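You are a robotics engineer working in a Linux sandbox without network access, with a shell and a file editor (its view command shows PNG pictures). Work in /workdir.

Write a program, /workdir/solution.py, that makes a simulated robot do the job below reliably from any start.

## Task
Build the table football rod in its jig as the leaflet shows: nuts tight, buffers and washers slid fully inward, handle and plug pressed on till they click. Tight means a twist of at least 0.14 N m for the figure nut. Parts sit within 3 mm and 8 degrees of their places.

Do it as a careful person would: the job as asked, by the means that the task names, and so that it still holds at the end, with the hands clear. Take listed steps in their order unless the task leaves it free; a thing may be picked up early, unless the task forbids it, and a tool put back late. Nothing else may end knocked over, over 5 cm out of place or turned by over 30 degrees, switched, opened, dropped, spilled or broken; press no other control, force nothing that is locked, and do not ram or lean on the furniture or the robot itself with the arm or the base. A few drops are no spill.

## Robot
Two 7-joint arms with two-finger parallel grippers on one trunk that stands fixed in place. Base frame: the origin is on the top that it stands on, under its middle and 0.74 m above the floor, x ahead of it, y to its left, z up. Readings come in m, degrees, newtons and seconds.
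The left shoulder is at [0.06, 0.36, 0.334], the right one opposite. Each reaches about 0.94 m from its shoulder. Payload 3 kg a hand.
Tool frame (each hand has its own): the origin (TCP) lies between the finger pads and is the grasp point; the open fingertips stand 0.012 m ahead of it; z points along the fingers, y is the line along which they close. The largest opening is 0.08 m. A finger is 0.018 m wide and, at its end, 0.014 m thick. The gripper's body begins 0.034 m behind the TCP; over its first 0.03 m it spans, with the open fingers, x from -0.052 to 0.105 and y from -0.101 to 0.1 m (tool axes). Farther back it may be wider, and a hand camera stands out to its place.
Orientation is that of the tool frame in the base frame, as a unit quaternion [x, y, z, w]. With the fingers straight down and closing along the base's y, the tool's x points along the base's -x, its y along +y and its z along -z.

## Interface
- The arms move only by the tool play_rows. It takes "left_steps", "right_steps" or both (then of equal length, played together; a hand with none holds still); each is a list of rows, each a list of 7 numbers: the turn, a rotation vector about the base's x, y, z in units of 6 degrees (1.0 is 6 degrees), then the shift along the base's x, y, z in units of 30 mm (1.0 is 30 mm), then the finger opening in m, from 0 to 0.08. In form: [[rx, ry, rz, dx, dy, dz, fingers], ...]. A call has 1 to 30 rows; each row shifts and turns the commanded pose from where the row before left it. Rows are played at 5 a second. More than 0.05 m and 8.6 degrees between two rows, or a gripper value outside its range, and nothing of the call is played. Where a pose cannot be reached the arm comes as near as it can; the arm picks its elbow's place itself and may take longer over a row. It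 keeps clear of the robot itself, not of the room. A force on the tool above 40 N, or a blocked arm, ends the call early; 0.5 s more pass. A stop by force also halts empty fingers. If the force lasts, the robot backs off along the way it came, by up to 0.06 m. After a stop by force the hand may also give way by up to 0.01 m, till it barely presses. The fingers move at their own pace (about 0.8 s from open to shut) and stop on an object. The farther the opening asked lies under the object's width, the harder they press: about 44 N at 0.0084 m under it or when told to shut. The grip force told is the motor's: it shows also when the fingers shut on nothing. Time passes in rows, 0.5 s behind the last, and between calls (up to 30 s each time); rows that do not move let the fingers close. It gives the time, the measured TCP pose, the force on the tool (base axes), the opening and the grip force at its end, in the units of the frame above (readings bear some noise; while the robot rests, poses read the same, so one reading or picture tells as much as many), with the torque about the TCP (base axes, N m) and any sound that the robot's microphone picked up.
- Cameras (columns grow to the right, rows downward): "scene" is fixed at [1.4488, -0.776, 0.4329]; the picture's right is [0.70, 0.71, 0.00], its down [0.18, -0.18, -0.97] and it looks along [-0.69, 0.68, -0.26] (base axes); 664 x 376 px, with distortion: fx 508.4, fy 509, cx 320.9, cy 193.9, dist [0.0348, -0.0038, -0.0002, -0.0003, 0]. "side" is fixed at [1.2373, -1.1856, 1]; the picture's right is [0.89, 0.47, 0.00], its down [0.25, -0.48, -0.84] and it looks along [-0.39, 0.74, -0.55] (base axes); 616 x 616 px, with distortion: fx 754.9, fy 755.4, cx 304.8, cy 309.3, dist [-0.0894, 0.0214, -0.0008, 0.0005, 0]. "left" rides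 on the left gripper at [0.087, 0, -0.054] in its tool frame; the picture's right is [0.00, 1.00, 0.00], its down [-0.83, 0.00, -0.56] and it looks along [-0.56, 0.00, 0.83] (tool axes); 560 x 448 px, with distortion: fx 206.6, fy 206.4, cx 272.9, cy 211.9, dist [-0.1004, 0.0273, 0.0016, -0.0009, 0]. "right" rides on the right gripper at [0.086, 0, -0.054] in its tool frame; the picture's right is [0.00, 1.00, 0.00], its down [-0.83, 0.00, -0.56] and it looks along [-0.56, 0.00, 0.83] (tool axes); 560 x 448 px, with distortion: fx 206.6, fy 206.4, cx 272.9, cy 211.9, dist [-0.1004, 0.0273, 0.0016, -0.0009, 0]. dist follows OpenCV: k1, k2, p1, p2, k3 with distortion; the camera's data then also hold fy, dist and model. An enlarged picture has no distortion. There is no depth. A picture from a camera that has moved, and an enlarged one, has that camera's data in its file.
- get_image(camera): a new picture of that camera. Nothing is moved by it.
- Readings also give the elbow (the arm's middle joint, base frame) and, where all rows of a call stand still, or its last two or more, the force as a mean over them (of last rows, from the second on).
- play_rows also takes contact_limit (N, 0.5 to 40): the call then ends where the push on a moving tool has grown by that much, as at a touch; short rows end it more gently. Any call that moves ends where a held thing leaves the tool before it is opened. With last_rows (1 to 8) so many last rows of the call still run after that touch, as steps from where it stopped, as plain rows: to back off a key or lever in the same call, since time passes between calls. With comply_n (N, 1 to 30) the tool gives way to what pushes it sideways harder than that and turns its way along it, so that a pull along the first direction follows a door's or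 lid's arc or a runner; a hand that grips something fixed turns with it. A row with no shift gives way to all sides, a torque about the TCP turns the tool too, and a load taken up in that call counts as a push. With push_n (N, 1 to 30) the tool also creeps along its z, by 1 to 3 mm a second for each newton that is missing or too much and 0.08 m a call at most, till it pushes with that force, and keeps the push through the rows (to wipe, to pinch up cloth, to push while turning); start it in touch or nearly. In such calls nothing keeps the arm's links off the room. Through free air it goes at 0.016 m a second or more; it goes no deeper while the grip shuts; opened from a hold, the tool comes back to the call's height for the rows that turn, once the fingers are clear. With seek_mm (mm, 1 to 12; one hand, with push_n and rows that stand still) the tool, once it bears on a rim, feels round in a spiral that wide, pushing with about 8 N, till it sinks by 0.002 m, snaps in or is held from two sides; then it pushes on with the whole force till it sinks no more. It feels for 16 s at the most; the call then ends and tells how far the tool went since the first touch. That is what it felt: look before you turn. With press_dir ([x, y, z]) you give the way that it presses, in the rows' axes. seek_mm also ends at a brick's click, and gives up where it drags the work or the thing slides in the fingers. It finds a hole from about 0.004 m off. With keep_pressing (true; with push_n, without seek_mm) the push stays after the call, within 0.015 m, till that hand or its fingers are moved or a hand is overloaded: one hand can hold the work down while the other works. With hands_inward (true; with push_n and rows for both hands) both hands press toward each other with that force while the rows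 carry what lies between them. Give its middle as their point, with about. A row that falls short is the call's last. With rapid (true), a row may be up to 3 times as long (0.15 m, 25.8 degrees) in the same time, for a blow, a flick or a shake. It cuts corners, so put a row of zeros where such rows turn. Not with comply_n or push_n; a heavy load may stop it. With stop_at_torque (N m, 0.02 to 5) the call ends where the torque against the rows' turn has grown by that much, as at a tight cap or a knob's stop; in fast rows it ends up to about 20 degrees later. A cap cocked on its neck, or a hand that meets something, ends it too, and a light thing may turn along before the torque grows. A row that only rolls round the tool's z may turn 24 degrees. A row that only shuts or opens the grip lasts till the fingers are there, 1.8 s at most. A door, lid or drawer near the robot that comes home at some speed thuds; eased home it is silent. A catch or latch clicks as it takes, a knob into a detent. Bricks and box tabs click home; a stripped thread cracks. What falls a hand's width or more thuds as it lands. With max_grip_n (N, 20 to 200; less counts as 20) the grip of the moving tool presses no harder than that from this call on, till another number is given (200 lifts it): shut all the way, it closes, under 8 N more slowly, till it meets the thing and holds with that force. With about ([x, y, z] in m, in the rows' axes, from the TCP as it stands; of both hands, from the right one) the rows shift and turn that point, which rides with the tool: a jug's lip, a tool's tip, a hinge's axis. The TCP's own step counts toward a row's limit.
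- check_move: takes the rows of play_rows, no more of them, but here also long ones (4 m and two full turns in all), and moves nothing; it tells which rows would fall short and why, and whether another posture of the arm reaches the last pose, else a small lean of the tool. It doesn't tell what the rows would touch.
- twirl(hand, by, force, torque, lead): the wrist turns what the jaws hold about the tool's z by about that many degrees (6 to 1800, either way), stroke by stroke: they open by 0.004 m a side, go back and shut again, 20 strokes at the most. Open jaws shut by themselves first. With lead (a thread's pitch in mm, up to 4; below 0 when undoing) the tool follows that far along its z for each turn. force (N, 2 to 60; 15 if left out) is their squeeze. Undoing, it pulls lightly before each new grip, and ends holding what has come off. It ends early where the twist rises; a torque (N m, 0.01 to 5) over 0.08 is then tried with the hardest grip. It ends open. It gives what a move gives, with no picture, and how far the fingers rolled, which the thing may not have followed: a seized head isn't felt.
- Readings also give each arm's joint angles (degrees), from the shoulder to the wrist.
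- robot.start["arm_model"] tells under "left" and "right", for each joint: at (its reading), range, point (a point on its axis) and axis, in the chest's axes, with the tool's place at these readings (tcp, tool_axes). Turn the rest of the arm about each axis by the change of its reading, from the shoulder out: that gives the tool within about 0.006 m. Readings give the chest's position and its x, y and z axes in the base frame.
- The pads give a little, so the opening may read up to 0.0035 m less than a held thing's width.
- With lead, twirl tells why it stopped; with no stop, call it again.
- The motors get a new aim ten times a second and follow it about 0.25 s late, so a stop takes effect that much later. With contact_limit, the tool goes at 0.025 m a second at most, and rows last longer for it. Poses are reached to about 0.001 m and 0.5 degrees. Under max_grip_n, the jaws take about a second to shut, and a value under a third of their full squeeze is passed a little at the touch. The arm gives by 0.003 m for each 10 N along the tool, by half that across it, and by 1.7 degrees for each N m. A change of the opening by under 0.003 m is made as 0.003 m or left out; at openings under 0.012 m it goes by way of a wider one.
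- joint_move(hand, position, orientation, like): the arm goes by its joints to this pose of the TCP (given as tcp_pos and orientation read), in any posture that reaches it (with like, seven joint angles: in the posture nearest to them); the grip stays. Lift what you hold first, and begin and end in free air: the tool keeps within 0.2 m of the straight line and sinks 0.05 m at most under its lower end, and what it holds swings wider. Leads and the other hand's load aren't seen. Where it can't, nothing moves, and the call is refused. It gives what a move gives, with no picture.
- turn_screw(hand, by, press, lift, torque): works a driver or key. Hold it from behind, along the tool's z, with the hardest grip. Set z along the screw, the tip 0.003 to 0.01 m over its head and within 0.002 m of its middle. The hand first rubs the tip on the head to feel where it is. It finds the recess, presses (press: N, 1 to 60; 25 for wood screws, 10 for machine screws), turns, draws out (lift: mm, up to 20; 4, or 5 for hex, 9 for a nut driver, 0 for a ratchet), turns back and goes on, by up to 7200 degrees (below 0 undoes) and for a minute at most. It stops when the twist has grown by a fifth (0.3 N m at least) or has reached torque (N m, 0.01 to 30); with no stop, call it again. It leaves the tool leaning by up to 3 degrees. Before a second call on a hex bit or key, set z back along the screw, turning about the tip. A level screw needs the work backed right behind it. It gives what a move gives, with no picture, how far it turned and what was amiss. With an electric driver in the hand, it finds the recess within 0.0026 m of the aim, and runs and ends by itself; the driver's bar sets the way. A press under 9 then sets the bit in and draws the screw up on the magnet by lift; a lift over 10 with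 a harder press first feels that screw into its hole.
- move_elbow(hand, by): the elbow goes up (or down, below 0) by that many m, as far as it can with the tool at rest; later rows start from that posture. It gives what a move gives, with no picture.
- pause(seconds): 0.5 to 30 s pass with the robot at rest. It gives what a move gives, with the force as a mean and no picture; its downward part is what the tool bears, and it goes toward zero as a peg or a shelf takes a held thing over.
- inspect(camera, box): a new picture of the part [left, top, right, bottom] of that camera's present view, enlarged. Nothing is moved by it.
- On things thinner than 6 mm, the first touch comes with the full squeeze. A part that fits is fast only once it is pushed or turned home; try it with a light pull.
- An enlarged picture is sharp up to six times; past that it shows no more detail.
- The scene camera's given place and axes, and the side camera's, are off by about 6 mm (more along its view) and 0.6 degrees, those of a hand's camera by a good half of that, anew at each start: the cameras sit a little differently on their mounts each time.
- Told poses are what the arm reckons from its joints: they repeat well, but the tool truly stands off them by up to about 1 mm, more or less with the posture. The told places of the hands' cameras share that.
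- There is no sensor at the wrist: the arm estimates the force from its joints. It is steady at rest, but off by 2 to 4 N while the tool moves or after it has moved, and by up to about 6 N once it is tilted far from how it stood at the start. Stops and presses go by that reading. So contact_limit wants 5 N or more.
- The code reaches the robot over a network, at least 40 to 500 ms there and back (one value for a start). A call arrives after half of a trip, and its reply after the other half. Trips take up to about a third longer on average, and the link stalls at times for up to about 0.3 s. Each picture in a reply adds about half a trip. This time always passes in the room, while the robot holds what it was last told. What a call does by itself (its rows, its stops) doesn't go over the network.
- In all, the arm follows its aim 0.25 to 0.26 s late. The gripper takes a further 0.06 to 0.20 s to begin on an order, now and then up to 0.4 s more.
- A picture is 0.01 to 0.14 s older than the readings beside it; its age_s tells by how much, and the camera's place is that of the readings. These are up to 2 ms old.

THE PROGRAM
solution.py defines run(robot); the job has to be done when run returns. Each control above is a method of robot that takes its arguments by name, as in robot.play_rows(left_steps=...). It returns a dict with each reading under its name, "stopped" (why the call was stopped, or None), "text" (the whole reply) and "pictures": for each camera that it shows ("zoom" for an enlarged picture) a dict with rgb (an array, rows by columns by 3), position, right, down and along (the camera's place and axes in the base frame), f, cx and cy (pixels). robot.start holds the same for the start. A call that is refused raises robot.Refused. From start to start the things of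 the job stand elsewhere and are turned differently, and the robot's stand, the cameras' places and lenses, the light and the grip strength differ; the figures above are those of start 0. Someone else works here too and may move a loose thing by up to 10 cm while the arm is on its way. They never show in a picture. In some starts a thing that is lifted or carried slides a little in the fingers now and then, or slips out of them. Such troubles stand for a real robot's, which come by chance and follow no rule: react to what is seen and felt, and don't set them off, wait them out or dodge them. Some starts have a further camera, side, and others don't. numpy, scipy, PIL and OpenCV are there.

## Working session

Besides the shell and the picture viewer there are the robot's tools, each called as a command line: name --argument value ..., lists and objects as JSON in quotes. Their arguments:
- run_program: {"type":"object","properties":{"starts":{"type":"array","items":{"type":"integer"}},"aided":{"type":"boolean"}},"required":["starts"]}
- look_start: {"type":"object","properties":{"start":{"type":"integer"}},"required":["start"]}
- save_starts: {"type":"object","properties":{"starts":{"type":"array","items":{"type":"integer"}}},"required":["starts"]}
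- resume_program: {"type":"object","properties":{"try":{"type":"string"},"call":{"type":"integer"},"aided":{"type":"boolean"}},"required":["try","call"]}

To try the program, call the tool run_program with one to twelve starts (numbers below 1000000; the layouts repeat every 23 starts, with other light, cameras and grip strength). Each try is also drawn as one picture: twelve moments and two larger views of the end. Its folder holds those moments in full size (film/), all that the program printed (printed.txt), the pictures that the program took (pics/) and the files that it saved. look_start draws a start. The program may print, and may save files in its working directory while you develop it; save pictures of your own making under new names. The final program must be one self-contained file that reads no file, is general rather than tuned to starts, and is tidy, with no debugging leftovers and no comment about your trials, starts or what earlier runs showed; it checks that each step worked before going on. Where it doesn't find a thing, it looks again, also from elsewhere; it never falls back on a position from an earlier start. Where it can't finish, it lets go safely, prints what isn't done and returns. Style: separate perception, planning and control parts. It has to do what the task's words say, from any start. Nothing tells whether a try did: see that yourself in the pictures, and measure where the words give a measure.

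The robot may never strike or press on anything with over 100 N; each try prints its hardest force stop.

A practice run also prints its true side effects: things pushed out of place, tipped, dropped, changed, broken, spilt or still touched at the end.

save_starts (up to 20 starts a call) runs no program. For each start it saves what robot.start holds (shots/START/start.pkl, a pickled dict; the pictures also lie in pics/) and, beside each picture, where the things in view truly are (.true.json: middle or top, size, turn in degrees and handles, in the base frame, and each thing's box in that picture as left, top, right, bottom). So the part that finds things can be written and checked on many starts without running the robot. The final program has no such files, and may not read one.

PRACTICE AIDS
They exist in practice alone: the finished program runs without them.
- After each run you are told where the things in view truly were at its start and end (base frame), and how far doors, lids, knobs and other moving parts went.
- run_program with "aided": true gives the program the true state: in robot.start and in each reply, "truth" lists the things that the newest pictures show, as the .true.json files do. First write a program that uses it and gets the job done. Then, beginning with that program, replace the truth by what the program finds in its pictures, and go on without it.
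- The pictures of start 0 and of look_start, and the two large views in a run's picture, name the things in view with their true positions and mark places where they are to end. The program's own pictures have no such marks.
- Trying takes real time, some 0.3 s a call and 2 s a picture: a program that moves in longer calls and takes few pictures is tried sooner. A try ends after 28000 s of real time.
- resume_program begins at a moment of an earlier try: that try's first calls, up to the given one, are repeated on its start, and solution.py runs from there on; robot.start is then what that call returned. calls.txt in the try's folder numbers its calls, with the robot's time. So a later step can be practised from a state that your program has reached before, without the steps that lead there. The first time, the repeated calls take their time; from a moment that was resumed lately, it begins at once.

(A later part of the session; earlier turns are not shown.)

```bash
cd /workdir && sed -n 1,330p src/e_task.py
```

```text
# ============================================================================
# Task
# ============================================================================

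# How far a part may be from where it is expected: along and about the base's x, y and z.
IN_JIG = (1.5 * MM, 1.5 * MM, 0.3 * MM, 0.1, 0.1, 1.0)
IN_SPACE = (1.5 * MM, 2 * MM, 1.5 * MM, 0.3, 0.1, 0.5)
UNSEATED = (2 * MM, 2 * MM, 2 * MM, 2.0, 2.0, 2.0)
ON_ROD = (0.7 * MM, 6 * MM, 0.3 * MM, 1.0, 0.1, 1.0)
ON_STUD = (0.5 * MM, 0.5 * MM, 4 * MM, 0.5, 0.5, 1.0)

# Spots from which the bench is surveyed: ahead of and to the left of the jig's middle.
SURVEY_SPOTS = ((0.035, 0.255), (0.035, -0.185), (0.035, 0.05), (0.11, 0.38), (0.11, -0.3), (-0.05, 0.2), (-0.05, -0.2))
TOUCH = 6.0
NUT_TORQUES = (0.21, 0.16)


class Worker:
    """Looking and handling, with two arms at one bench."""

    def __init__(self, robot):
        readings = dict(robot.start)
        self.robot = robot
        self.right, self.left = self.arms = [Arm(robot, name, readings) for name in ("right", "left")]
        self.bench = None
        self.setbacks = (Trouble, robot.Refused, cv2.error, ValueError, LookupError)

    def arm_at(self, *poses):
        return self.left if sum(pose[1, 3] for pose in poses) > 0 else self.right

    def park(self, arm):
        rest = tool_down((0.45, 0.52 * arm.side, 0.28))
        if length(origin(arm.aim) - origin(rest)) > 0.02:
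            arm.travel(rest, 0.16)

    def use(self, arm):
        """Gets the other arm out of this arm's way."""
        self.park(self.left if arm is self.right else self.right)
        return arm

    # ---- looking ----

    def close_up(self, arm, kind, pose, margin):
        points = apply(pose, kind.points)
        return arm.close_up(np.vstack([points + offset for offset in margin * np.vstack([np.eye(3), -np.eye(3)])]))

    def measure(self, arm, kind, guess, spread, search=5 * MM, covers=(), views=()):
        """The pose of a part that is expected near the guess, from a close-up and any earlier views."""
        if arm.load and arm.load.kind is not ROD:
            covers = [*covers, Part(arm.load.kind, arm.pose @ arm.load.pose)]
        views = [*views, self.close_up(arm, kind, guess, search)]
        pose, share = fit_pose(views, with_covers([*kind.shape, *kind.stand], guess, covers), guess, spread, search)
        if share < 0.45:
            raise Trouble(f"the {kind.name} is not where it was expected")
        return pose

    def measure_lying(self, arm, kind, guess):
        return self.measure(arm, kind, guess, lying_spread(kind), 8 * MM)

    def look_down(self, arm, yaw, target):
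        height = self.bench.clear_height
        self.use(arm).travel(camera_over(arm, yaw, target, height), height, CARRY if arm.load else TRAVEL)

    def locate(self, arm, kind, guess):
        """The pose of a fitted part from two views, which also tell its height."""
        self.look_down(arm, -90 * arm.side, origin(guess) + (40 * MM, 0, 0))
        first = self.close_up(arm, kind, guess, 6 * MM)
        self.look_down(arm, -90 * arm.side, origin(guess) - (40 * MM, 0, 0))
        return self.measure(arm, kind, guess, IN_SPACE, views=[first])

    def look_at_load(self, arm):
        """Renews the held part's pose in the tool frame; returns its pose in the base frame."""
        load = arm.load
        if not arm.holds(load.grip):
            raise Trouble(f"the {load.kind.name} has slipped out of the fingers")
        held = held_pose(self.close_up(arm, load.kind, arm.pose @ load.pose, 10 * MM), load.kind, load.pose)
        if held is None:
            raise Trouble(f"the {load.kind.name} does not show in the fingers as it should")
        load.pose = held
        return arm.pose @ held

    def calibrate_on_jig(self, arm):
        """Finds the outer nest on the arm's side, and by it how the arm's camera sits; returns the nest's place."""
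        for x, y in ((0.49, 0.17), (0.55, 0.05), (0.45, 0.32)):
            self.use(arm).travel(survey_pose(arm, x, y * arm.side), 0.16)
            seen = Chart(arm.picture(), 0.01).sightings([NEST], 0.7)
            if len(seen) >= 2:
                nest, views = max(seen, key=lambda part: arm.side * part.pose[1, 3]).pose, []
                for pose in calibration_poses(arm, nest):
                    arm.move(pose)
                    views.append(arm.close_up(apply(nest, box((-38, 38), (-32, 32), (-22, 14)))))
                mount, nest, share = calibrate(views, nest)
                if share > 0.4:
                    arm.mount = mount
                    return origin(nest)
        raise Trouble("the jig was not found")

    def find_jig(self):
        right, left = (self.calibrate_on_jig(arm) for arm in self.arms)
        if abs(length(left - right) - 2 * NEST_PITCH) > 4 * MM:
            raise Trouble("the nests do not stand as the jig's do")
        self.bench = Bench(levelled(through(right, left)))

    def chart(self, view, parts):
        """The chart of a view, without the jig, what is fitted in it and these parts."""
        bench = self.bench
        covers = [points for part in bench.nests + bench.fitted + parts for points in part.outlines]
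        return Chart(view, bench.mat, covers, bench.plate.outlines[0])

    def survey(self, ahead, aside):
        """Looks down on a strip of the bench and renews what is known of it; returns the view."""
        bench = self.bench
        x, y, _ = origin(bench.jig) + (ahead, aside, 0)
        arm = self.use(self.arm_at(shift(x, y)))
        arm.opening = WIDE_OPEN
        arm.travel(survey_pose(arm, x, y), bench.clear_height)
        view = arm.picture()

        def confirmed(sightings):
            for seen in sightings:
                if abs(seen.pose[1, 3] - y) < 0.26:
                    part = recognised(self.close_up(arm, seen.kind, seen.pose, 14 * MM), seen, bench.mat)
                    if part:
                        yield part

        def still_there(part):
            return [part] if abs(part.pose[1, 3] - y) > 0.25 else list(confirmed([part]))

        rods = [rod for part in bench.all_of(ROD) for rod in still_there(part)]
        if not rods and not any(part.kind is ROD for part in bench.fitted):
            rods = list(itertools.islice(confirmed(self.chart(view, []).sightings([ROD])), 1))
        chart = self.chart(view, rods)
        found = list(confirmed(chart.sightings([FRONT, HANDLE, PLUG, NUT, BUFFER, WASHER])))
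        for part in bench.loose:
            if part.kind is not ROD and not any(part.is_at(new) for new in found):
                found += still_there(part)
        bench.loose = rods + found
        bench.note_ground(chart, y)
        return view

    def look_closer(self, seen):
        """The part, however it lies, that shows from two sides near a sighting; or None."""
        arm, views = self.use(self.arm_at(seen.pose)), []
        for yaw in (0, -90 * arm.side):
            arm.travel(viewpoint(arm.mount, seen.middle, yaw, 25, 0.19), self.bench.clear_height)
            views.append(self.close_up(arm, seen.kind, seen.pose, 25 * MM))
        return found_astray(views, seen)

    def survey_bench(self):
        """Surveys both halves of the bench and, while a part is missing, looks closer and from more spots."""
        bench, views = self.bench, [self.survey(*SURVEY_SPOTS[0])]
        for spot in SURVEY_SPOTS[1:]:
            views.append(self.survey(*spot))
            for kind, view in itertools.product(COUNTS, views):
                if kind is not ROD and bench.lacks(kind):
                    for seen in self.chart(view, bench.loose).sightings([kind], 0.25)[:2]:
                        part = self.look_closer(seen) if bench.lacks(kind) else None
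                        if part and not any(part.is_at(known) for known in bench.loose + bench.fitted):
                            bench.loose.append(part)
            if not any(map(bench.lacks, COUNTS)):
                return
            views = []

    def loose_parts(self, kind):
        if not self.bench.all_of(kind):
            raise Trouble(f"no {kind.name} was found")
        return self.bench.all_of(kind)

    # ---- handling ----

    def hover(self, tool):
        """The pose over a tool pose at the bench from which the hand looks before it goes down."""
        return at_height(tool, max(self.bench.mat + 55 * MM, tool[2, 3] + 35 * MM))

    def take(self, arm, part, grips, later=None):
        """Grips a loose part and lifts it off."""
        bench, kind = self.bench, part.kind
        for _ in range(3):
            way = way_in(bench.relief([part]), arm, grips, part.pose, later)
            if way is None:
                raise Trouble(f"the hand does not fit in by the {kind.name}")
            grip, tool, arm.opening = way
            self.use(arm).travel(self.hover(tool), bench.clear_height)
            expected, part.pose = part.pose, self.measure_lying(arm, kind, part.pose)
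            if np.abs(apply(part.pose, kind.points) - apply(expected, kind.points)).max() < 3 * MM:
                break
        tool = part.pose @ inverse(expected) @ tool
        out = way_out(bench, part, tool, grip.width)
        if out is None:
            raise Trouble(f"the {kind.name} is caught under the rod")
        arm.move(raised(self.hover(tool), -7 * MM), pace=NEAR, settle=0)
        if arm.feel(tool, 3 * MM, TOUCH + 2) and arm.pose[2, 3] > tool[2, 3] + 1.5 * MM:
            raise Trouble(f"the fingers met something on the way to the {kind.name}")
        arm.set_fingers(grip.width - grip.squeeze)
        if not arm.holds(grip):
            raise Trouble(f"the fingers missed the {kind.name}")
        bench.loose.remove(part)
        pose = spun_toward(part.pose, -tool[:3, 2]) if kind in ROUND else part.pose
        arm.load = Load(kind, inverse(tool) @ pose, grip, moved(pose, out))
        arm.move(raised(tool, MM), raised(moved(tool, out), MM), raised(moved(tool, out), 15 * MM),
                 pace=3 * MM, settle=0)

    def fetch(self, kind, seat, arm=None, keyed=True):
        """Takes the loose part of that kind that lies nearest to its seat; returns the arm that holds it."""
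        grips, later = fitting_grips(kind), seat if keyed else None
        for _ in range(5):
            parts = sorted(self.loose_parts(kind), key=lambda part: (
                part.pose[2, 3] < self.bench.mat + 19 * MM, length(origin(part.pose) - origin(seat))))
            for part in parts[:1] if arm else parts:
                hand = arm or self.arm_at(part.pose, seat)
                if way_in(self.bench.relief([part]), hand, grips, part.pose, later):
                    self.take(hand, part, grips, later)
                    return hand
            if not self.set_aside(parts) and not self.set_aside(self.bench.neighbours(parts[0])):
                break
        raise Trouble(f"no {kind.name} can be gripped")

    def set_aside(self, parts):
        """Lays one of the parts where and how the hand can take it for fitting; returns whether it found a way."""
        for part in parts:
            arm, grips = self.arm_at(part.pose), shifting_grips(part.kind)
            if way_in(self.bench.relief([part]), arm, grips, part.pose):
                self.take(arm, part, grips)
                self.lay_down(arm, free_place(self.bench, arm))
                return True
        return False

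    def lay_down(self, arm, place):
        """Lays the held part at that place or, without one, back where it was taken."""
        bench, load = self.bench, arm.load
        place = load.taken if place is None else place
        arm.travel(self.hover(release_pose(load, place)), bench.clear_height, CARRY)
        with contextlib.suppress(Trouble):
            self.look_at_load(arm)
        tool = release_pose(load, place)
        arm.move(raised(tool, 20 * MM), pace=NEAR, settle=0)
        arm.feel(tool, 2 * MM, TOUCH)
        arm.let_go(load.grip.width)
        arm.move(self.hover(arm.aim), pace=2 * NEAR)
        bench.loose.append(Part(load.kind, self.measure_lying(arm, load.kind, place)))

    def tool_for(self, arm, pose):
        """The tool pose that gives the held part this pose."""
        tool = pose @ inverse(arm.load.pose)
        if lean(tool) > 20 + length(arm.load.grip.slant):
            raise Trouble(f"the {arm.load.kind.name} has swung too far in the fingers")
        return tool

    def insert(self, arm, entry, way, depth, step):
        """Leads the held part along the way through the entry pose and that much deeper.

        Where it meets something it tries again beside, step by step. Returns the offset that worked.
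        """
        start = self.tool_for(arm, moved(entry, -6 * MM * way))
        arm.travel(start, self.bench.clear_height, CARRY)
        for aside in search_pattern(way, step):
            self.look_at_load(arm)
            start = self.tool_for(arm, moved(entry, aside - 4 * MM * way))
            arm.move(start, pace=NEAR)
            arm.feel(moved(start, (depth + 4 * MM) * way), CREEP, TOUCH)
            with contextlib.suppress(Trouble):
                if (origin(self.look_at_load(arm)) - origin(entry)) @ way > depth - 2 * MM:
                    return aside
            arm.move(moved(start, -2 * MM * way), pace=2 * MM)
        raise Trouble(f"the {arm.load.kind.name} does not go on")

    def leave(self, arm, kind, pose):
        """Lets go of a part that has been put on, and rises off it."""
        self.bench.fitted.append(Part(kind, pose))
        arm.let_go(arm.load.grip.width)
        arm.move(raised(arm.aim, 35 * MM), pace=2 * NEAR)

    def get_behind(self, arm, face, opening):
        """Puts the fingers on the rod's axis just outside of that face, ready to push it."""
        arm.opening = opening + (14 * MM if opening else 0)
        tool = tool_down(apply(face, (0, FINGER_EDGE + 5 * MM, 3 * MM)), heading(face) - 90)
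        self.use(arm).travel(raised(tool, 28 * MM), self.bench.clear_height)
        if arm.feel(tool, 3 * MM, TOUCH + 2):
            raise Trouble("the fingers met something beside the rod")
        arm.set_fingers(opening)

    def recover(self):
        """Lays back what is still held, lifts the hands clear and looks at the bench anew."""
        if all(arm.load for arm in self.arms):
            for arm in self.arms:
                self.catch_rod(arm)
            self.lay_rod_back()
        for arm in self.arms:
            with contextlib.suppress(Trouble):
                if arm.load and arm.holds(arm.load.grip):
                    self.lay_down(arm, None if tilt(arm.load.taken) < 5 else free_place(self.bench, arm))
        self.lift_hands()
        if self.bench:
            self.survey_bench()

    def catch_rod(self, arm):
        """If the rod has dropped out of this hand, gropes for it downward, a pad's length at a time."""
        grip, lowest = arm.load.grip, self.bench.mat + 14 * MM
        while not arm.holds(grip) and arm.aim[2, 3] > lowest + MM:
            arm.set_fingers(44 * MM)
            touched = arm.feel(at_height(arm.aim, max(arm.aim[2, 3] - 10 * MM, lowest)), 3 * MM, TOUCH + 2)
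            arm.set_fingers(grip.width - grip.squeeze)
            if touched:
                break

    def lay_rod_back(self):
        height = max(arm.aim[2, 3] for arm in self.arms) + 35 * MM
        tools = {arm: arm.load.taken @ inverse(arm.load.pose) for arm in self.arms}
        move({arm: [at_height(arm.aim, height), at_height(tool, height), raised(tool, 20 * MM)]
              for arm, tool in tools.items()}, 2 * NEAR)
        play(rows_along({arm: [tool] for arm, tool in tools.items()}, 2 * MM, 2), contact_limit=TOUCH)
        self.let_rod_go()

    def let_rod_go(self):
        for arm in self.arms:
            arm.load, arm.opening = None, 30 * MM
        play({arm: arm.still_rows(3) for arm in self.arms})
        move({arm: [raised(arm.aim, 45 * MM)] for arm in self.arms}, 2 * NEAR)

    def lift_hands(self):
        for arm in self.arms:
            arm.load = None
            if arm.aim[2, 3] < 0.12:
                arm.let_go(arm.gap)
                arm.move(at_height(arm.aim, 0.12), pace=2 * NEAR)


class Job(Worker):
```

```bash
cd /workdir && sed -n 331,620p src/e_task.py; cat src/z_debug.py dev/main.py dev/drop.py
```

```text
    """The leaflet's steps."""

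    def steps(self):
        sides = ((-1, "right"), (1, "left"))
        steps = [("finding the jig", self.find_jig), ("finding the parts", self.survey_bench)]
        steps += [(f"figure back {k + 1}", partial(self.fit_back, k)) for k in range(3)]
        steps += [("rod", self.fit_rod)]
        steps += [(f"figure front {k + 1}", partial(self.fit_front, k)) for k in range(3)]
        for k in range(3):
            steps += [(f"nut {k + 1}", partial(self.put_nut_on, k)), (f"tightening nut {k + 1}", partial(self.tighten, k))]
        for kind, (side, name) in itertools.product((BUFFER, WASHER), sides):
            steps += [(f"{name} {kind.name}", partial(self.put_ring_on, kind, side)),
                      (f"sliding the {name} {kind.name} in", partial(self.slide_in, kind, side))]
        steps += [("handle", self.put_handle_on), ("pressing the handle on", partial(self.press_home, HANDLE)),
                  ("plug", self.put_plug_in), ("pressing the plug in", partial(self.press_home, PLUG))]
        return steps + [(f"checking the {name} rings", partial(self.slide_in, WASHER, side)) for side, name in sides]

    def attempt(self, name, step, tries=5):
        for _ in range(tries):
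            try:
                step()
                return True
            except self.setbacks as trouble:
                print(f"{name}: {trouble}")
                with contextlib.suppress(*self.setbacks):
                    self.recover()
        return False

    def do(self):
        steps = self.steps()
        while steps and self.attempt(*steps[0]):
            steps.pop(0)
        with contextlib.suppress(*self.setbacks):
            self.lift_hands()
            for arm in self.arms:
                self.park(arm)
        print("Not done: " + ", ".join(name for name, _ in steps) if steps else "The rod is built.")

    # ---- figures and rod ----

    def make_way(self):
        """Moves aside the fronts that could not be gripped any more once the rod and the figures lie in the jig."""
        bench = self.bench
        for _ in range(10):
            relief = bench.relief_with_figures(bench.all_of(FRONT, BACK))
            hindered = [part for part in bench.all_of(FRONT) if not way_in(
                relief, self.arm_at(part.pose), fitting_grips(FRONT), part.pose, bench.seat(1))]
            if not self.set_aside(hindered):
                return

    def check_seated(self, arm, shape):
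        """Checks the figure half that was put in last. If it does not sit, it counts as a loose part again."""
        part = self.bench.fitted.pop()

        def sits(pose):
            miss = difference(pose, part.pose)
            return length(miss[:3]) < 2.5 * MM and length(miss[3:]) < 5

        with contextlib.suppress(Trouble):
            if sits(self.measure(arm, shape, part.pose, UNSEATED)):
                return self.bench.fitted.append(part)
        seen = self.look_closer(part)
        if seen and sits(seen.pose):
            return self.bench.fitted.append(part)
        self.bench.loose += [seen] if seen else []
        raise Trouble(f"the {part.kind.name} does not sit in its place")

    def fit_back(self, k):
        bench = self.bench
        if k == 2:
            self.make_way()
        arm = self.fetch(BACK, bench.seat(k))
        self.look_down(arm, tool_yaw(bench.seat(k) @ inverse(arm.load.pose)), origin(bench.seat(k)))
        seat = self.measure(arm, NEST, bench.nests[k].pose, IN_JIG) @ SEAT_IN_NEST
        self.insert(arm, raised(seat, 7 * MM), DOWN, 7.5 * MM, 1.2 * MM)
        self.leave(arm, BACK, seat)
        self.check_seated(arm, BACK)

    def fit_front(self, k):
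        bench = self.bench
        arm = self.fetch(FRONT, bench.seat(k))
        self.look_down(arm, tool_yaw(bench.seat(k) @ inverse(arm.load.pose)), origin(bench.seat(k)))
        seat = self.measure(arm, BACK, bench.seat(k), IN_JIG, covers=[Part(ROD_PIECE, bench.seat(k))])
        self.insert(arm, raised(seat, STUD_TIP), DOWN, 7 * MM, 0.8 * MM)
        arm.feel(self.tool_for(arm, raised(seat, -0.5 * MM)), 2 * MM, TOUCH)
        self.leave(arm, FRONT, seat)
        self.check_seated(arm, FIGURE)

    def see_hole(self, arm, guess):
        mouth = cross_hole(arm.close_up(apply(guess, box((-14, 14), (-14, 14), (6, 7)))), guess)
        if mouth is None:
            raise Trouble("a hole of the rod does not show")
        return mouth

    def take_rod(self):
        """Grips the rod with both hands, each so that its camera looks down on an outer hole."""
        bench, grip = self.bench, GRIPS[ROD]
        part = self.loose_parts(ROD)[0]
        rod = levelled(part.pose @ inverse(BAND_FROM_MIDDLE_HOLE))

        def tools(height):
            return {arm: [tool_down(apply(rod, (0, arm.side * (NEST_PITCH + 76 * MM), 3 * MM + height)),
                                    heading(rod) + 90 * arm.side)] for arm in self.arms}

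        for arm, (tool,) in tools(40 * MM).items():
            arm.opening = 30 * MM
            arm.travel(at_height(tool, 0.16), 0.16)
        move(tools(40 * MM))
        mouths = [self.see_hole(arm, rod @ shift(y=arm.side * NEST_PITCH)) for arm in self.arms]
        if abs(length(mouths[1] - mouths[0]) - 2 * NEST_PITCH) > 3 * MM:
            raise Trouble("the rod's holes do not show where they belong")
        rod = at_height(through(*mouths), rod[2, 3])
        move(tools(25 * MM), NEAR, settle=0)
        if play(rows_along(tools(0), 3 * MM, 2), contact_limit=TOUCH + 2):
            raise Trouble("the fingers met something on the way to the rod")
        for arm in self.arms:
            arm.opening = grip.width - grip.squeeze
        play({arm: arm.still_rows(3) for arm in self.arms})
        if not all(arm.holds(grip) for arm in self.arms):
            raise Trouble("the fingers missed the rod")
        bench.loose.remove(part)
        for arm in self.arms:
            arm.load = Load(ROD, inverse(arm.pose) @ rod, grip, rod)
        move(tools(20 * MM), NEAR, settle=0)

    def look_at_rod(self):
        """Renews the held rod's pose from the places of the two holes; returns it."""
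        if not all(arm.holds(arm.load.grip) for arm in self.arms):
            raise Trouble("the rod has slipped out of the fingers")
        known = self.right.pose @ self.right.load.pose
        rod = through(*(apply(arm.pose, (0, 0, 3 * MM)) for arm in self.arms))
        offset = apply(inverse(rod), origin(known))[1]
        rod = rod @ shift(y=offset) @ turn(y=rotation_vector(inverse(rod) @ known)[1])
        holes = [rod @ shift(y=arm.side * NEST_PITCH) for arm in self.arms]
        misses = [apply(inverse(hole), self.see_hole(arm, hole)) for arm, hole in zip(self.arms, holes)]
        aside = np.mean(misses, axis=0)[0]
        roll = rotation_vector(inverse(through(*map(origin, holes))) @ rod)[1] + np.degrees(np.arctan(aside / (6.8 * MM)))
        rod = through(*(apply(hole, (x - aside, y, 0)) for hole, (x, y, _) in zip(holes, misses))) @ turn(y=roll)
        for arm in self.arms:
            arm.load.pose = inverse(arm.pose) @ rod
        return rod

    def fit_rod(self):
        bench = self.bench

        def holding(rod):
            return {arm: [rod @ inverse(arm.load.pose)] for arm in self.arms}

        self.make_way()
        self.take_rod()
        seat, hover = bench.seat(1), STUD_TIP + 12 * MM
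        move(holding(at_height(self.right.load.taken, seat[2, 3] + hover + 6 * MM)), 2 * NEAR, settle=0)
        move(holding(raised(seat, hover + 6 * MM)), 2 * NEAR)
        for aside in search_pattern(DOWN, 0.7 * MM):
            for _ in range(4):
                rod = self.look_at_rod()
                seat = through(*(origin(self.measure(arm, BACK, bench.seat(1 + arm.side), IN_JIG, covers=[
                    Part(ROD_PIECE, rod @ shift(y=arm.side * NEST_PITCH))])) for arm in self.arms))
                miss = difference(rod, moved(raised(seat, hover), aside))
                if length(miss[:2]) < 0.5 * MM and abs(miss[2]) < 2 * MM and abs(miss[4]) < 2 and abs(miss[5]) < 0.15:
                    break
                move(holding(moved(raised(seat, hover), aside)), NEAR)
            if not play(rows_along(holding(moved(raised(seat, 20 * MM), aside)), CREEP, 2), contact_limit=TOUCH + 1):
                play(rows_along(holding(raised(seat, -0.5 * MM)), 2 * MM, 2), contact_limit=TOUCH + 1)
                if all((arm.pose @ arm.load.pose)[2, 3] < seat[2, 3] + 2.5 * MM for arm in self.arms):
                    self.let_rod_go()
                    bench.fitted.append(Part(ROD, seat @ BAND_FROM_MIDDLE_HOLE))
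                    return
            move(holding(moved(raised(seat, hover), aside)), 2 * MM)
        raise Trouble("the rod does not go over the studs")

    # ---- nuts ----

    def put_nut_on(self, k):
        bench = self.bench
        arm = self.fetch(NUT, bench.seat(k), keyed=False)
        yaw = -90 * arm.side
        self.look_down(arm, yaw, origin(bench.seat(k)))
        seat = self.measure(arm, FIGURE, bench.seat(k), IN_JIG)
        entry = shift(*origin(seat)) @ shift(z=STUD_TIP) @ turn(z=heading(arm.pose @ arm.load.pose))
        self.insert(arm, entry, DOWN, 4.7 * MM, 0.8 * MM)
        bench.fitted.append(Part(NUT, raised(seat, HALF_THICKNESS)))
        arm.let_go(arm.load.grip.width)

    def tighten(self, k):
        """Turns the nut down till it sits on the figure and the twist has reached the torque twice in a row."""
        bench, grip = self.bench, GRIPS[NUT]
        seat = shift(*origin(bench.seat(k))) @ shift(z=HALF_THICKNESS)
        arm = self.use(min(self.arms, key=lambda arm: length(origin(arm.aim) - origin(seat))))
        nut, tight, slips = raised(seat, 4 * MM), 0, 0
        if length(origin(arm.aim) - origin(nut)) > 25 * MM:
            arm.opening = grip.width + 12 * MM
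            arm.travel(tool_down(origin(nut) + (0, 0, 25 * MM), -90 * arm.side), bench.clear_height)
        for _ in range(10):
            nut = self.measure(arm, NUT, nut, ON_STUD)
            left = nut[2, 3] - seat[2, 3]
            if tight >= 2 and left < 0.7 * MM:
                arm.move(raised(arm.aim, 30 * MM), pace=2 * NEAR)
                return
            arm.move(tool_down(origin(nut) + (0, 0, 15.5 * MM), tool_yaw(arm.aim)), pace=2 * MM)
            reached = arm.twirl(360 * max(left, 0) / THREAD_PITCH + 240, NUT_TORQUES[0 if slips < 2 else 1])
            tight, slips = tight + 1 if reached else 0, slips + (not reached and left < 0.4 * MM)
        raise Trouble("the nut does not get tight")

    # ---- what goes on the rod's ends ----

    def rod_end(self, arm):
        """The pose of the rod's end on the arm's side, with y outward."""
        bench, side = self.bench, arm.side
        figure = origin(self.locate(arm, FIGURE, bench.seat(1 + side)))
        end = bench.outward(side, ROD_ENDS[side])
        if side < 0:
            return moved(end, figure - origin(bench.seat(0)))
        band = origin(self.locate(arm, ROD, bench.seat(1) @ BAND_FROM_MIDDLE_HOLE))
        return moved(through(figure, band), (figure - band) / 2) @ shift(y=ROD_ENDS[side] - NEST_PITCH)

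    def put_ring_on(self, kind, side):
        arm, seat = self.arm_at(shift(y=side)), self.bench.ring_seat(kind, side)
        end = self.rod_end(arm)
        self.fetch(kind, end, arm, keyed=False)
        if arm.load.pose[0, 1] < 0:
            arm.load.pose, arm.load.taken = (pose @ turn(z=180) for pose in (arm.load.pose, arm.load.taken))
        self.insert(arm, end @ shift(y=HALF_LENGTHS[kind]), -end[:3, 1], 8 * MM, 1.2 * MM)
        overhang = -apply(inverse(arm.load.pose), FINGER_POINTS)[:, 1].min() - HALF_LENGTHS[kind]
        stand_off = max(0, overhang + 1.3 * MM)
        goal = end @ shift(y=apply(inverse(end), origin(seat))[1] + stand_off)
        arm.feel(self.tool_for(arm, goal), NEAR, TOUCH + 2)
        self.leave(arm, kind, arm.pose @ arm.load.pose)

    def slide_in(self, kind, side):
        """Pushes a ring inward, with the fingers astride the rod, till it is seen at its seat."""
        arm, seat = self.arm_at(shift(y=side)), self.bench.ring_seat(kind, side)
        ring = next(part for part in self.bench.fitted if part.kind is kind and side * part.pose[1, 3] > 0)
        for pushes in range(4):
            guess = seat @ shift(y=apply(inverse(seat), origin(ring.pose))[1], z=-0.6 * MM)
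            self.look_down(arm, -90 * side, origin(guess))
            ring.pose = self.measure(arm, kind, guess, ON_ROD, 8 * MM, [Part(ROD_PIECE, guess)])
            across, short, _ = apply(inverse(seat), origin(ring.pose))
            if short < (1.1 + 0.3 * pushes) * MM:
                return
            self.get_behind(arm, seat @ shift(across, short + HALF_LENGTHS[kind]), 18 * MM)
            arm.feel(moved(arm.aim, -(short + 5 * MM) * seat[:3, 1]), 2 * MM, TOUCH)
            arm.move(moved(arm.aim, 4 * MM * seat[:3, 1]), pace=2 * MM, settle=0)
            arm.move(raised(arm.aim, 30 * MM), pace=NEAR, settle=0)
            ring.pose = seat
        raise Trouble(f"the {kind.name} does not slide fully in")

    def put_handle_on(self):
        arm = self.left
        end = self.rod_end(arm)
        entry, way = end @ shift(y=HALF_LENGTHS[HANDLE]), -end[:3, 1]
        self.fetch(HANDLE, entry, arm)
        self.insert(arm, entry, way, 8 * MM, 1.2 * MM)
        arm.feel(self.tool_for(arm, moved(entry, (HANDLE_BORE - 2 * MM) * way)), 2 * MM, TOUCH + 2)
        self.press_in_grip(arm, way)

    def put_plug_in(self):
        arm = self.left
        handle = next(part for part in self.bench.fitted if part.kind is HANDLE)
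        handle.pose = self.locate(arm, HANDLE, handle.pose)
        entry, way = handle.pose @ shift(y=HALF_LENGTHS[HANDLE] + SPIGOT), -handle.pose[:3, 1]
        self.fetch(PLUG, entry, arm)
        self.insert(arm, entry, way, 6 * MM, 1.2 * MM)
        self.press_in_grip(arm, way)

    def press_in_grip(self, arm, way):
        """Presses the held part home, as hard as a grip can be trusted to, and lets go of it."""
        arm.press(way, 16 * MM, 16)
        pose = arm.pose @ arm.load.pose
        self.leave(arm, arm.load.kind, self.bench.outward(1, apply(inverse(self.bench.seat(1)), origin(pose))[1]))

    def press_home(self, kind):
        """Unless the part has clicked in the grip, pushes on its end with the shut fingers till it does."""
        arm = self.left
        part = next(part for part in self.bench.fitted if part.kind is kind)
        if not arm.clicked:
            part.pose = self.locate(arm, kind, part.pose)
            self.get_behind(arm, part.pose @ shift(y=kind.points[:, 1].max()), 0.0)
            arm.feel(moved(arm.aim, -4 * MM * part.pose[:3, 1]), CREEP, TOUCH)
            clicked = arm.press(-part.pose[:3, 1], 26 * MM, 32)
            arm.move(moved(arm.aim, 6 * MM * part.pose[:3, 1]), pace=2 * MM)
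            arm.move(raised(arm.aim, 35 * MM), pace=2 * NEAR)
            if not clicked:
                raise Trouble(f"the {kind.name} has not clicked")


def run(robot):
    Job(robot).do()


# ---- development only ----
import pickle, time, traceback
np.set_printoptions(suppress=True, precision=2, linewidth=200)
DBG = {"n": 0}
import builtins
def print(*a, **k):
    s = " ".join(map(str, a))
    if "Counting" in globals() and CALLS["n"]:
        open("log.txt", "a").write(s + "\n")
        if s.startswith((" ", "==", "jig", "rod 3")): return
        s = s[:130]
    builtins.print(s, **k)
def p6(T): return np.r_[origin(T) * 1e3, Rotation.from_matrix(T[:3, :3]).as_euler("xyz", degrees=True)]
def d6(a, b):
    d = difference(a, b); return np.r_[d[:3] * 1e3, d[3:]]
def save_view(v, tag):
    DBG["n"] += 1
    ok, png = cv2.imencode(".png", v.rgb)
    pickle.dump(dict(png=png, f=v.focal[0], fy=v.focal[1], cx=v.middle[0], cy=v.middle[1], dist=v.dist, tool=v.tool, mount=v.mount, gap=v.gap), open(f"v{DBG['n']:03d}_{tag}.pkl", "wb"))
def load_view(f):
    d = pickle.load(open(f, "rb")); d["rgb"] = cv2.imdecode(d["png"], 1); return View(d, d["tool"], d["mount"], d["gap"])
def overlay(v, shape, to_camera):
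    im = v.rgb[:, :, ::-1].copy()
    for h in v.hand_outlines(): cv2.polylines(im, [np.round(np.clip(h, -3000, 3000)).astype(np.int32)], True, (255, 200, 0), 1)
    for cue, P, N in outline(v, shape, to_camera):
        q = v.pixels(apply(to_camera, P)); o, ok = find_edges(v.cue(cue), q, N, 3)
        for a, g in zip(q, ok & (abs(o) < 1.5)): cv2.circle(im, tuple(np.round(a * 16).astype(int)), 14, (0, 255, 0) if g else (255, 0, 255), -1, cv2.LINE_AA, 4)
    return cv2.resize(im, (560, 448))
_align = align
def align(views, shape, place, spread, search, *a):
    x, shares = _align(views, shape, place, spread, search, *a)
    DBG["share"] = shares
    if DBG.get("draw", True):
        T = [overlay(v, shape, place(x, k)) for k, v in enumerate(views)]
        DBG["f"] = DBG.get("f", 0) + 1
        cv2.putText(T[0], f"fit{DBG['f']} " + " ".join(f"{s:.2f}" for s in shares), (4, 30), 0, .6, (0, 255, 255), 2)
        if len(T) > 3:
            T += [T[0] * 0] * (-len(T) % 3); im = np.vstack([np.hstack(T[i:i + 3]) for i in range(0, len(T), 3)])
        else: im = np.hstack(T)
        cv2.imwrite(f"fit{DBG['f']:03d}.jpg", im)
    DBG["x"] = x
    return x, shares
_pic, _close = Arm.picture, Arm.close_up
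def _p(self):
    v = _pic(self); save_view(v, self.name + "_full"); return v
def _c(self, *a, **k):
    v = _close(self, *a, **k); save_view(v, self.name + "_zoom"); return v
Arm.picture, Arm.close_up = _p, _c
def show(arm, tag=""):
    r = arm.readings; h = arm.name
    print(tag, h, "t", r["t"], origin(arm.pose) * 1e3, "err", d6(arm.pose, arm.aim), "F", arm.force, "T", r[h + "_ft_torque"], "gap", arm.gap, r[h + "_finger_force"], "STOP" if r["stopped"] else "")
import base64, zlib, copy
KINDS = {k.name: k for k in list(globals().values()) if isinstance(k, Kind)}
def _flat(o, memo):
    if isinstance(o, Kind): return ("@kind", o.name)
    if isinstance(o, type): return None
    if isinstance(o, Counting): return ("@robot",)
    if type(o).__name__ in ("Job", "Arm", "Bench", "Part", "Load", "Grip"):
        if id(o) in memo: return ("@ref", id(o))
        memo[id(o)] = 1
        return ("@obj", type(o).__name__, id(o), {k: _flat(v, memo) for k, v in vars(o).items() if k not in ("readings", "lens")})
    if isinstance(o, list): return ("@list", [_flat(v, memo) for v in o])
    if isinstance(o, dict): return ("@dict", [(_flat(k, memo), _flat(v, memo)) for k, v in o.items()])
    if isinstance(o, tuple): return ("@tuple", [_flat(v, memo) for v in o])
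    return o
def _unflat(o, memo, robot):
    if not isinstance(o, tuple): return o
    U = lambda v: _unflat(v, memo, robot)
    if o[0] == "@kind": return KINDS[o[1]]
    if o[0] == "@robot": return robot
    if o[0] == "@ref": return memo[o[1]]
    if o[0] == "@list": return [U(v) for v in o[1]]
    if o[0] == "@tuple": return tuple(U(v) for v in o[1])
    if o[0] == "@dict": return {U(k): U(v) for k, v in o[1]}
    x = memo[o[2]] = object.__new__(globals()[o[1]])
    for k, v in o[3].items(): setattr(x, k, U(v))
    return x
def checkpoint(job, tag, quiet=False):
    st = dict(job=_flat(job, {}), lens=[({k: v for k, v in a.lens.items() if k != "rgb"}, a.lens["rgb"].shape) for a in job.arms],
              readings={k: v for k, v in job.left.readings.items() if k not in ("pictures", "truth", "arm_model")}, n=CALLS["n"], step=tag, dbg={k: DBG.get(k, 0) for k in "nf"})
    open(f"ck_{CALLS['n']}.txt", "w").write(base64.b64encode(zlib.compress(pickle.dumps(st))).decode())
    print(f"== {tag} (call {CALLS['n']} t {job.left.readings['t']} v{DBG['n']} fit{DBG.get('f', 0)})")
CALLS = {"n": 0}
class Counting:
    def __init__(self, robot): self._r = robot; self.start = robot.start; self.Refused = robot.Refused
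    def __getattr__(self, k):
        f = getattr(self._r, k)
        def g(*a, **kw):
            CALLS["n"] += 1; r = f(*a, **kw)
            if "left_joint angles" in r: open("joints.txt", "a").write(f"{CALLS['n']} {k} {r['t']} " + " ".join(f"{h[0].upper()} {np.round(r[h + '_joint angles']).astype(int)} {np.round(np.array(r[h + '_tcp_pos']) * 1e3).astype(int)} e{np.round(np.array(r[h + '_elbow']) * 1e3).astype(int)}" for h in ("right", "left")) + "\n")
            if k not in ("get_image", "inspect") or "heard" in r["text"]:
                extra = [l for l in r["text"].split("\n") if l.strip() and not l.startswith(("left_", "right_", "left joints", "right joints", "chest", "t:", "stops so far"))]
                if extra and DBG.get("say", True): print(f"   [{CALLS['n']} {k} t={r.get('t')}]", " | ".join(extra).replace("the commanded pose now lies on the row's line, as far along as the tool got", "").replace("the force on the tool changed by as much as was asked", "touch")[:300])
                if "heard" in r["text"] and not DBG.get("hk"): DBG["hk"] = 1; print("   keys", {k: v for k, v in r.items() if "hear" in k or "sound" in k})
            return r
        return g
def make_job(robot):
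    robot = Counting(robot)
    if "STATE" not in globals(): return Job(robot)
    st = pickle.loads(zlib.decompress(base64.b64decode(STATE)))
    job = _unflat(st["job"], {}, robot)
    for a, (lens, shape) in zip(job.arms, st["lens"]): a.lens, a.readings = dict(lens, rgb=np.zeros(shape, np.uint8)), st["readings"]
    job.setbacks = (Trouble, robot.Refused, cv2.error, ValueError, LookupError)
    CALLS["n"] = st["n"]; DBG["from"] = st["step"]; DBG.update(st["dbg"])
    return job
_steps, _attempt = Job.steps, Job.attempt
def steps_(self):
    L = _steps(self); names = [s[0] for s in L]
    return L[names.index(DBG.get("from", names[0])):names.index(DBG["to"]) + 1 if "to" in DBG else None]
def attempt_(self, name, *a, **k):
    checkpoint(self, name); r = _attempt(self, name, *a, **k)
    if name == "finding the parts": tell(self)
    return r
Job.steps, Job.attempt = steps_, attempt_
def logged(cls, name, fmt):
    f = getattr(cls, name)
    def g(self, *a, **k):
        r = f(self, *a, **k); print("   " + fmt(self, r, *a)); return r
    setattr(cls, name, g)
logged(Worker, "measure", lambda j, r, arm, kind, guess, *a: f"measure {kind.name} {p6(r)} d {d6(r, guess)} share {min(DBG['share']):.2f} fit{DBG['f']}")
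logged(Worker, "look_at_load", lambda j, r, arm: f"load {p6(r)} held {p6(arm.load.pose)} gap {arm.gap*1e3:.1f} F {arm.force} share {min(DBG['share']):.2f} fit{DBG['f']}")
logged(Job, "look_at_rod", lambda j, r: f"rod {p6(r)} v{DBG['n']}")
logged(Job, "rod_end", lambda j, r, arm: f"rod end {p6(r)}")
logged(Arm, "feel", lambda a, r, goal, *x: f"feel {a.name} at {origin(a.pose)*1e3} short {(origin(goal)-origin(a.pose))*1e3} F {a.force} {'STOP' if r else ''}")
logged(Arm, "press", lambda a, r, *x: f"press at {origin(a.pose)*1e3} F {a.force} clicked {r}")
logged(Worker, "lay_down", lambda j, r, arm, place: f"laid down at {None if place is None else p6(place)}")
logged(Worker, "look_closer", lambda j, r, seen: f"closer {seen.kind.name} {p6(seen.pose)} -> {r and p6(r.pose)} {DBG.get('astray')} v{DBG['n']} fit{DBG['f']}")
logged(Worker, "take", lambda j, r, arm, *a: f"took {arm.load.kind.name} {arm.load.grip.point} slant {arm.load.grip.slant} tool {p6(arm.aim)} lean {lean(arm.aim):.0f} held {p6(arm.load.pose)} gap {arm.gap*1e3:.1f}")
_astray = found_astray
def found_astray(views, seen):
    DBG["draw"] = False; t0 = time.process_time(); p = _astray(views, seen); DBG["draw"] = True; q = p or seen
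    DBG["astray"] = f"share {fit_pose(views, q.kind.shape, q.pose, [1e-4] * 3 + [.01] * 3, 0)[1]:.2f} {time.process_time() - t0:.1f}s"
    return p
def tell(job):
    print("jig", p6(job.bench.jig)); print("  " + "; ".join(f"{p.kind.name[-6:]} {p.pose[0,3]*1e3:.1f},{p.pose[1,3]*1e3:.1f},{heading(p.pose):.0f}" + (f" t{tilt(p.pose):.0f}" if tilt(p.pose) > 3 else "") for p in job.bench.loose))

_recover = Worker.recover
def recover_(self):
    print("   " + traceback.format_exc(limit=-3).replace("\n", "\n   "))
    try: _recover(self)
    except Exception as e:
        print("recover failed:", repr(e)); print("   " + traceback.format_exc(limit=-3).replace("\n", "\n   ")); raise
    if self.bench: tell(self)
Worker.recover = recover_
_rec = recognised
def recognised(view, seen, mat):
    DBG["draw"] = False; p = _rec(view, seen, mat); DBG["draw"] = True
    q = p or seen; sh = fit_pose([view], [*q.kind.shape, *q.kind.stand], q.pose, [1e-4] * 3 + [.01] * 3, 0)[1]
    if p is None or sh < .7: print("  candidate", seen.kind.name, p6(seen.pose)[:2], "->", p and p.kind.name, round(sh, 2), "fit", DBG["f"])
    return p
def run(robot):
    make_job(robot).do()
def drop(job, kind, seat, rng, arm=None, keyed=True, lo=0.02, hi=0.09):
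    """carry toward the seat and open the fingers on the way"""
    arm = job.fetch(kind, seat, arm, keyed)
    h = job.bench.clear_height
    goal = seat @ inverse(arm.load.pose) if keyed else moved(arm.aim, origin(seat) - origin(arm.aim))
    rows = rows_along({arm: [at_height(arm.aim, h)]}, CARRY, 0)[arm]; n = len(rows)
    rows += rows_along({arm: [at_height(goal, h)]}, CARRY, 0)[arm]
    k = min(len(rows) - 1, n + int(rng.uniform(lo, hi) / CARRY))
    rows = rows[:k + 3]
    for r in rows[k:]: r[6] = arm.load.grip.width + 8 * MM
    arm.play(rows + [[0] * 6 + [rows[-1][6]]] * 4); arm.lose_aim(); arm.opening = rows[-1][6]; arm.load = None
    return arm
def run(robot):
    job = make_job(robot); job.find_jig(); job.survey_bench(); b = job.bench
    rng = np.random.default_rng(int(abs(origin(job.left.mount)[0]) * 1e7))
    L = [(NUT, b.seat(k), None, False) for k in (0, 2)] + [(PLUG, b.outward(1, .41), job.left, True)]
    L += [(k, b.outward(s, ROD_ENDS[s] + .02), job.arm_at(shift(y=s)), False) for s in (-1, 1) for k in (WASHER, BUFFER)]
    L += [(HANDLE, b.outward(1, .43), job.left, True), (BACK, b.seat(0), None, True), (BACK, b.seat(2), None, True)]
    for kind, seat, arm, keyed in L:
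        try: drop(job, kind, seat, rng, arm, keyed, 0.0, 0.08)
        except Trouble as e:
            print(e); job.lift_hands()
    for spot in ((0.035, 0.255), (0.035, -0.185)):
        x, y, _ = origin(b.jig) + (*spot, 0); arm = job.use(job.arm_at(shift(x, y))); arm.opening = WIDE_OPEN
        arm.travel(survey_pose(arm, x, y), b.clear_height); arm.picture()
```

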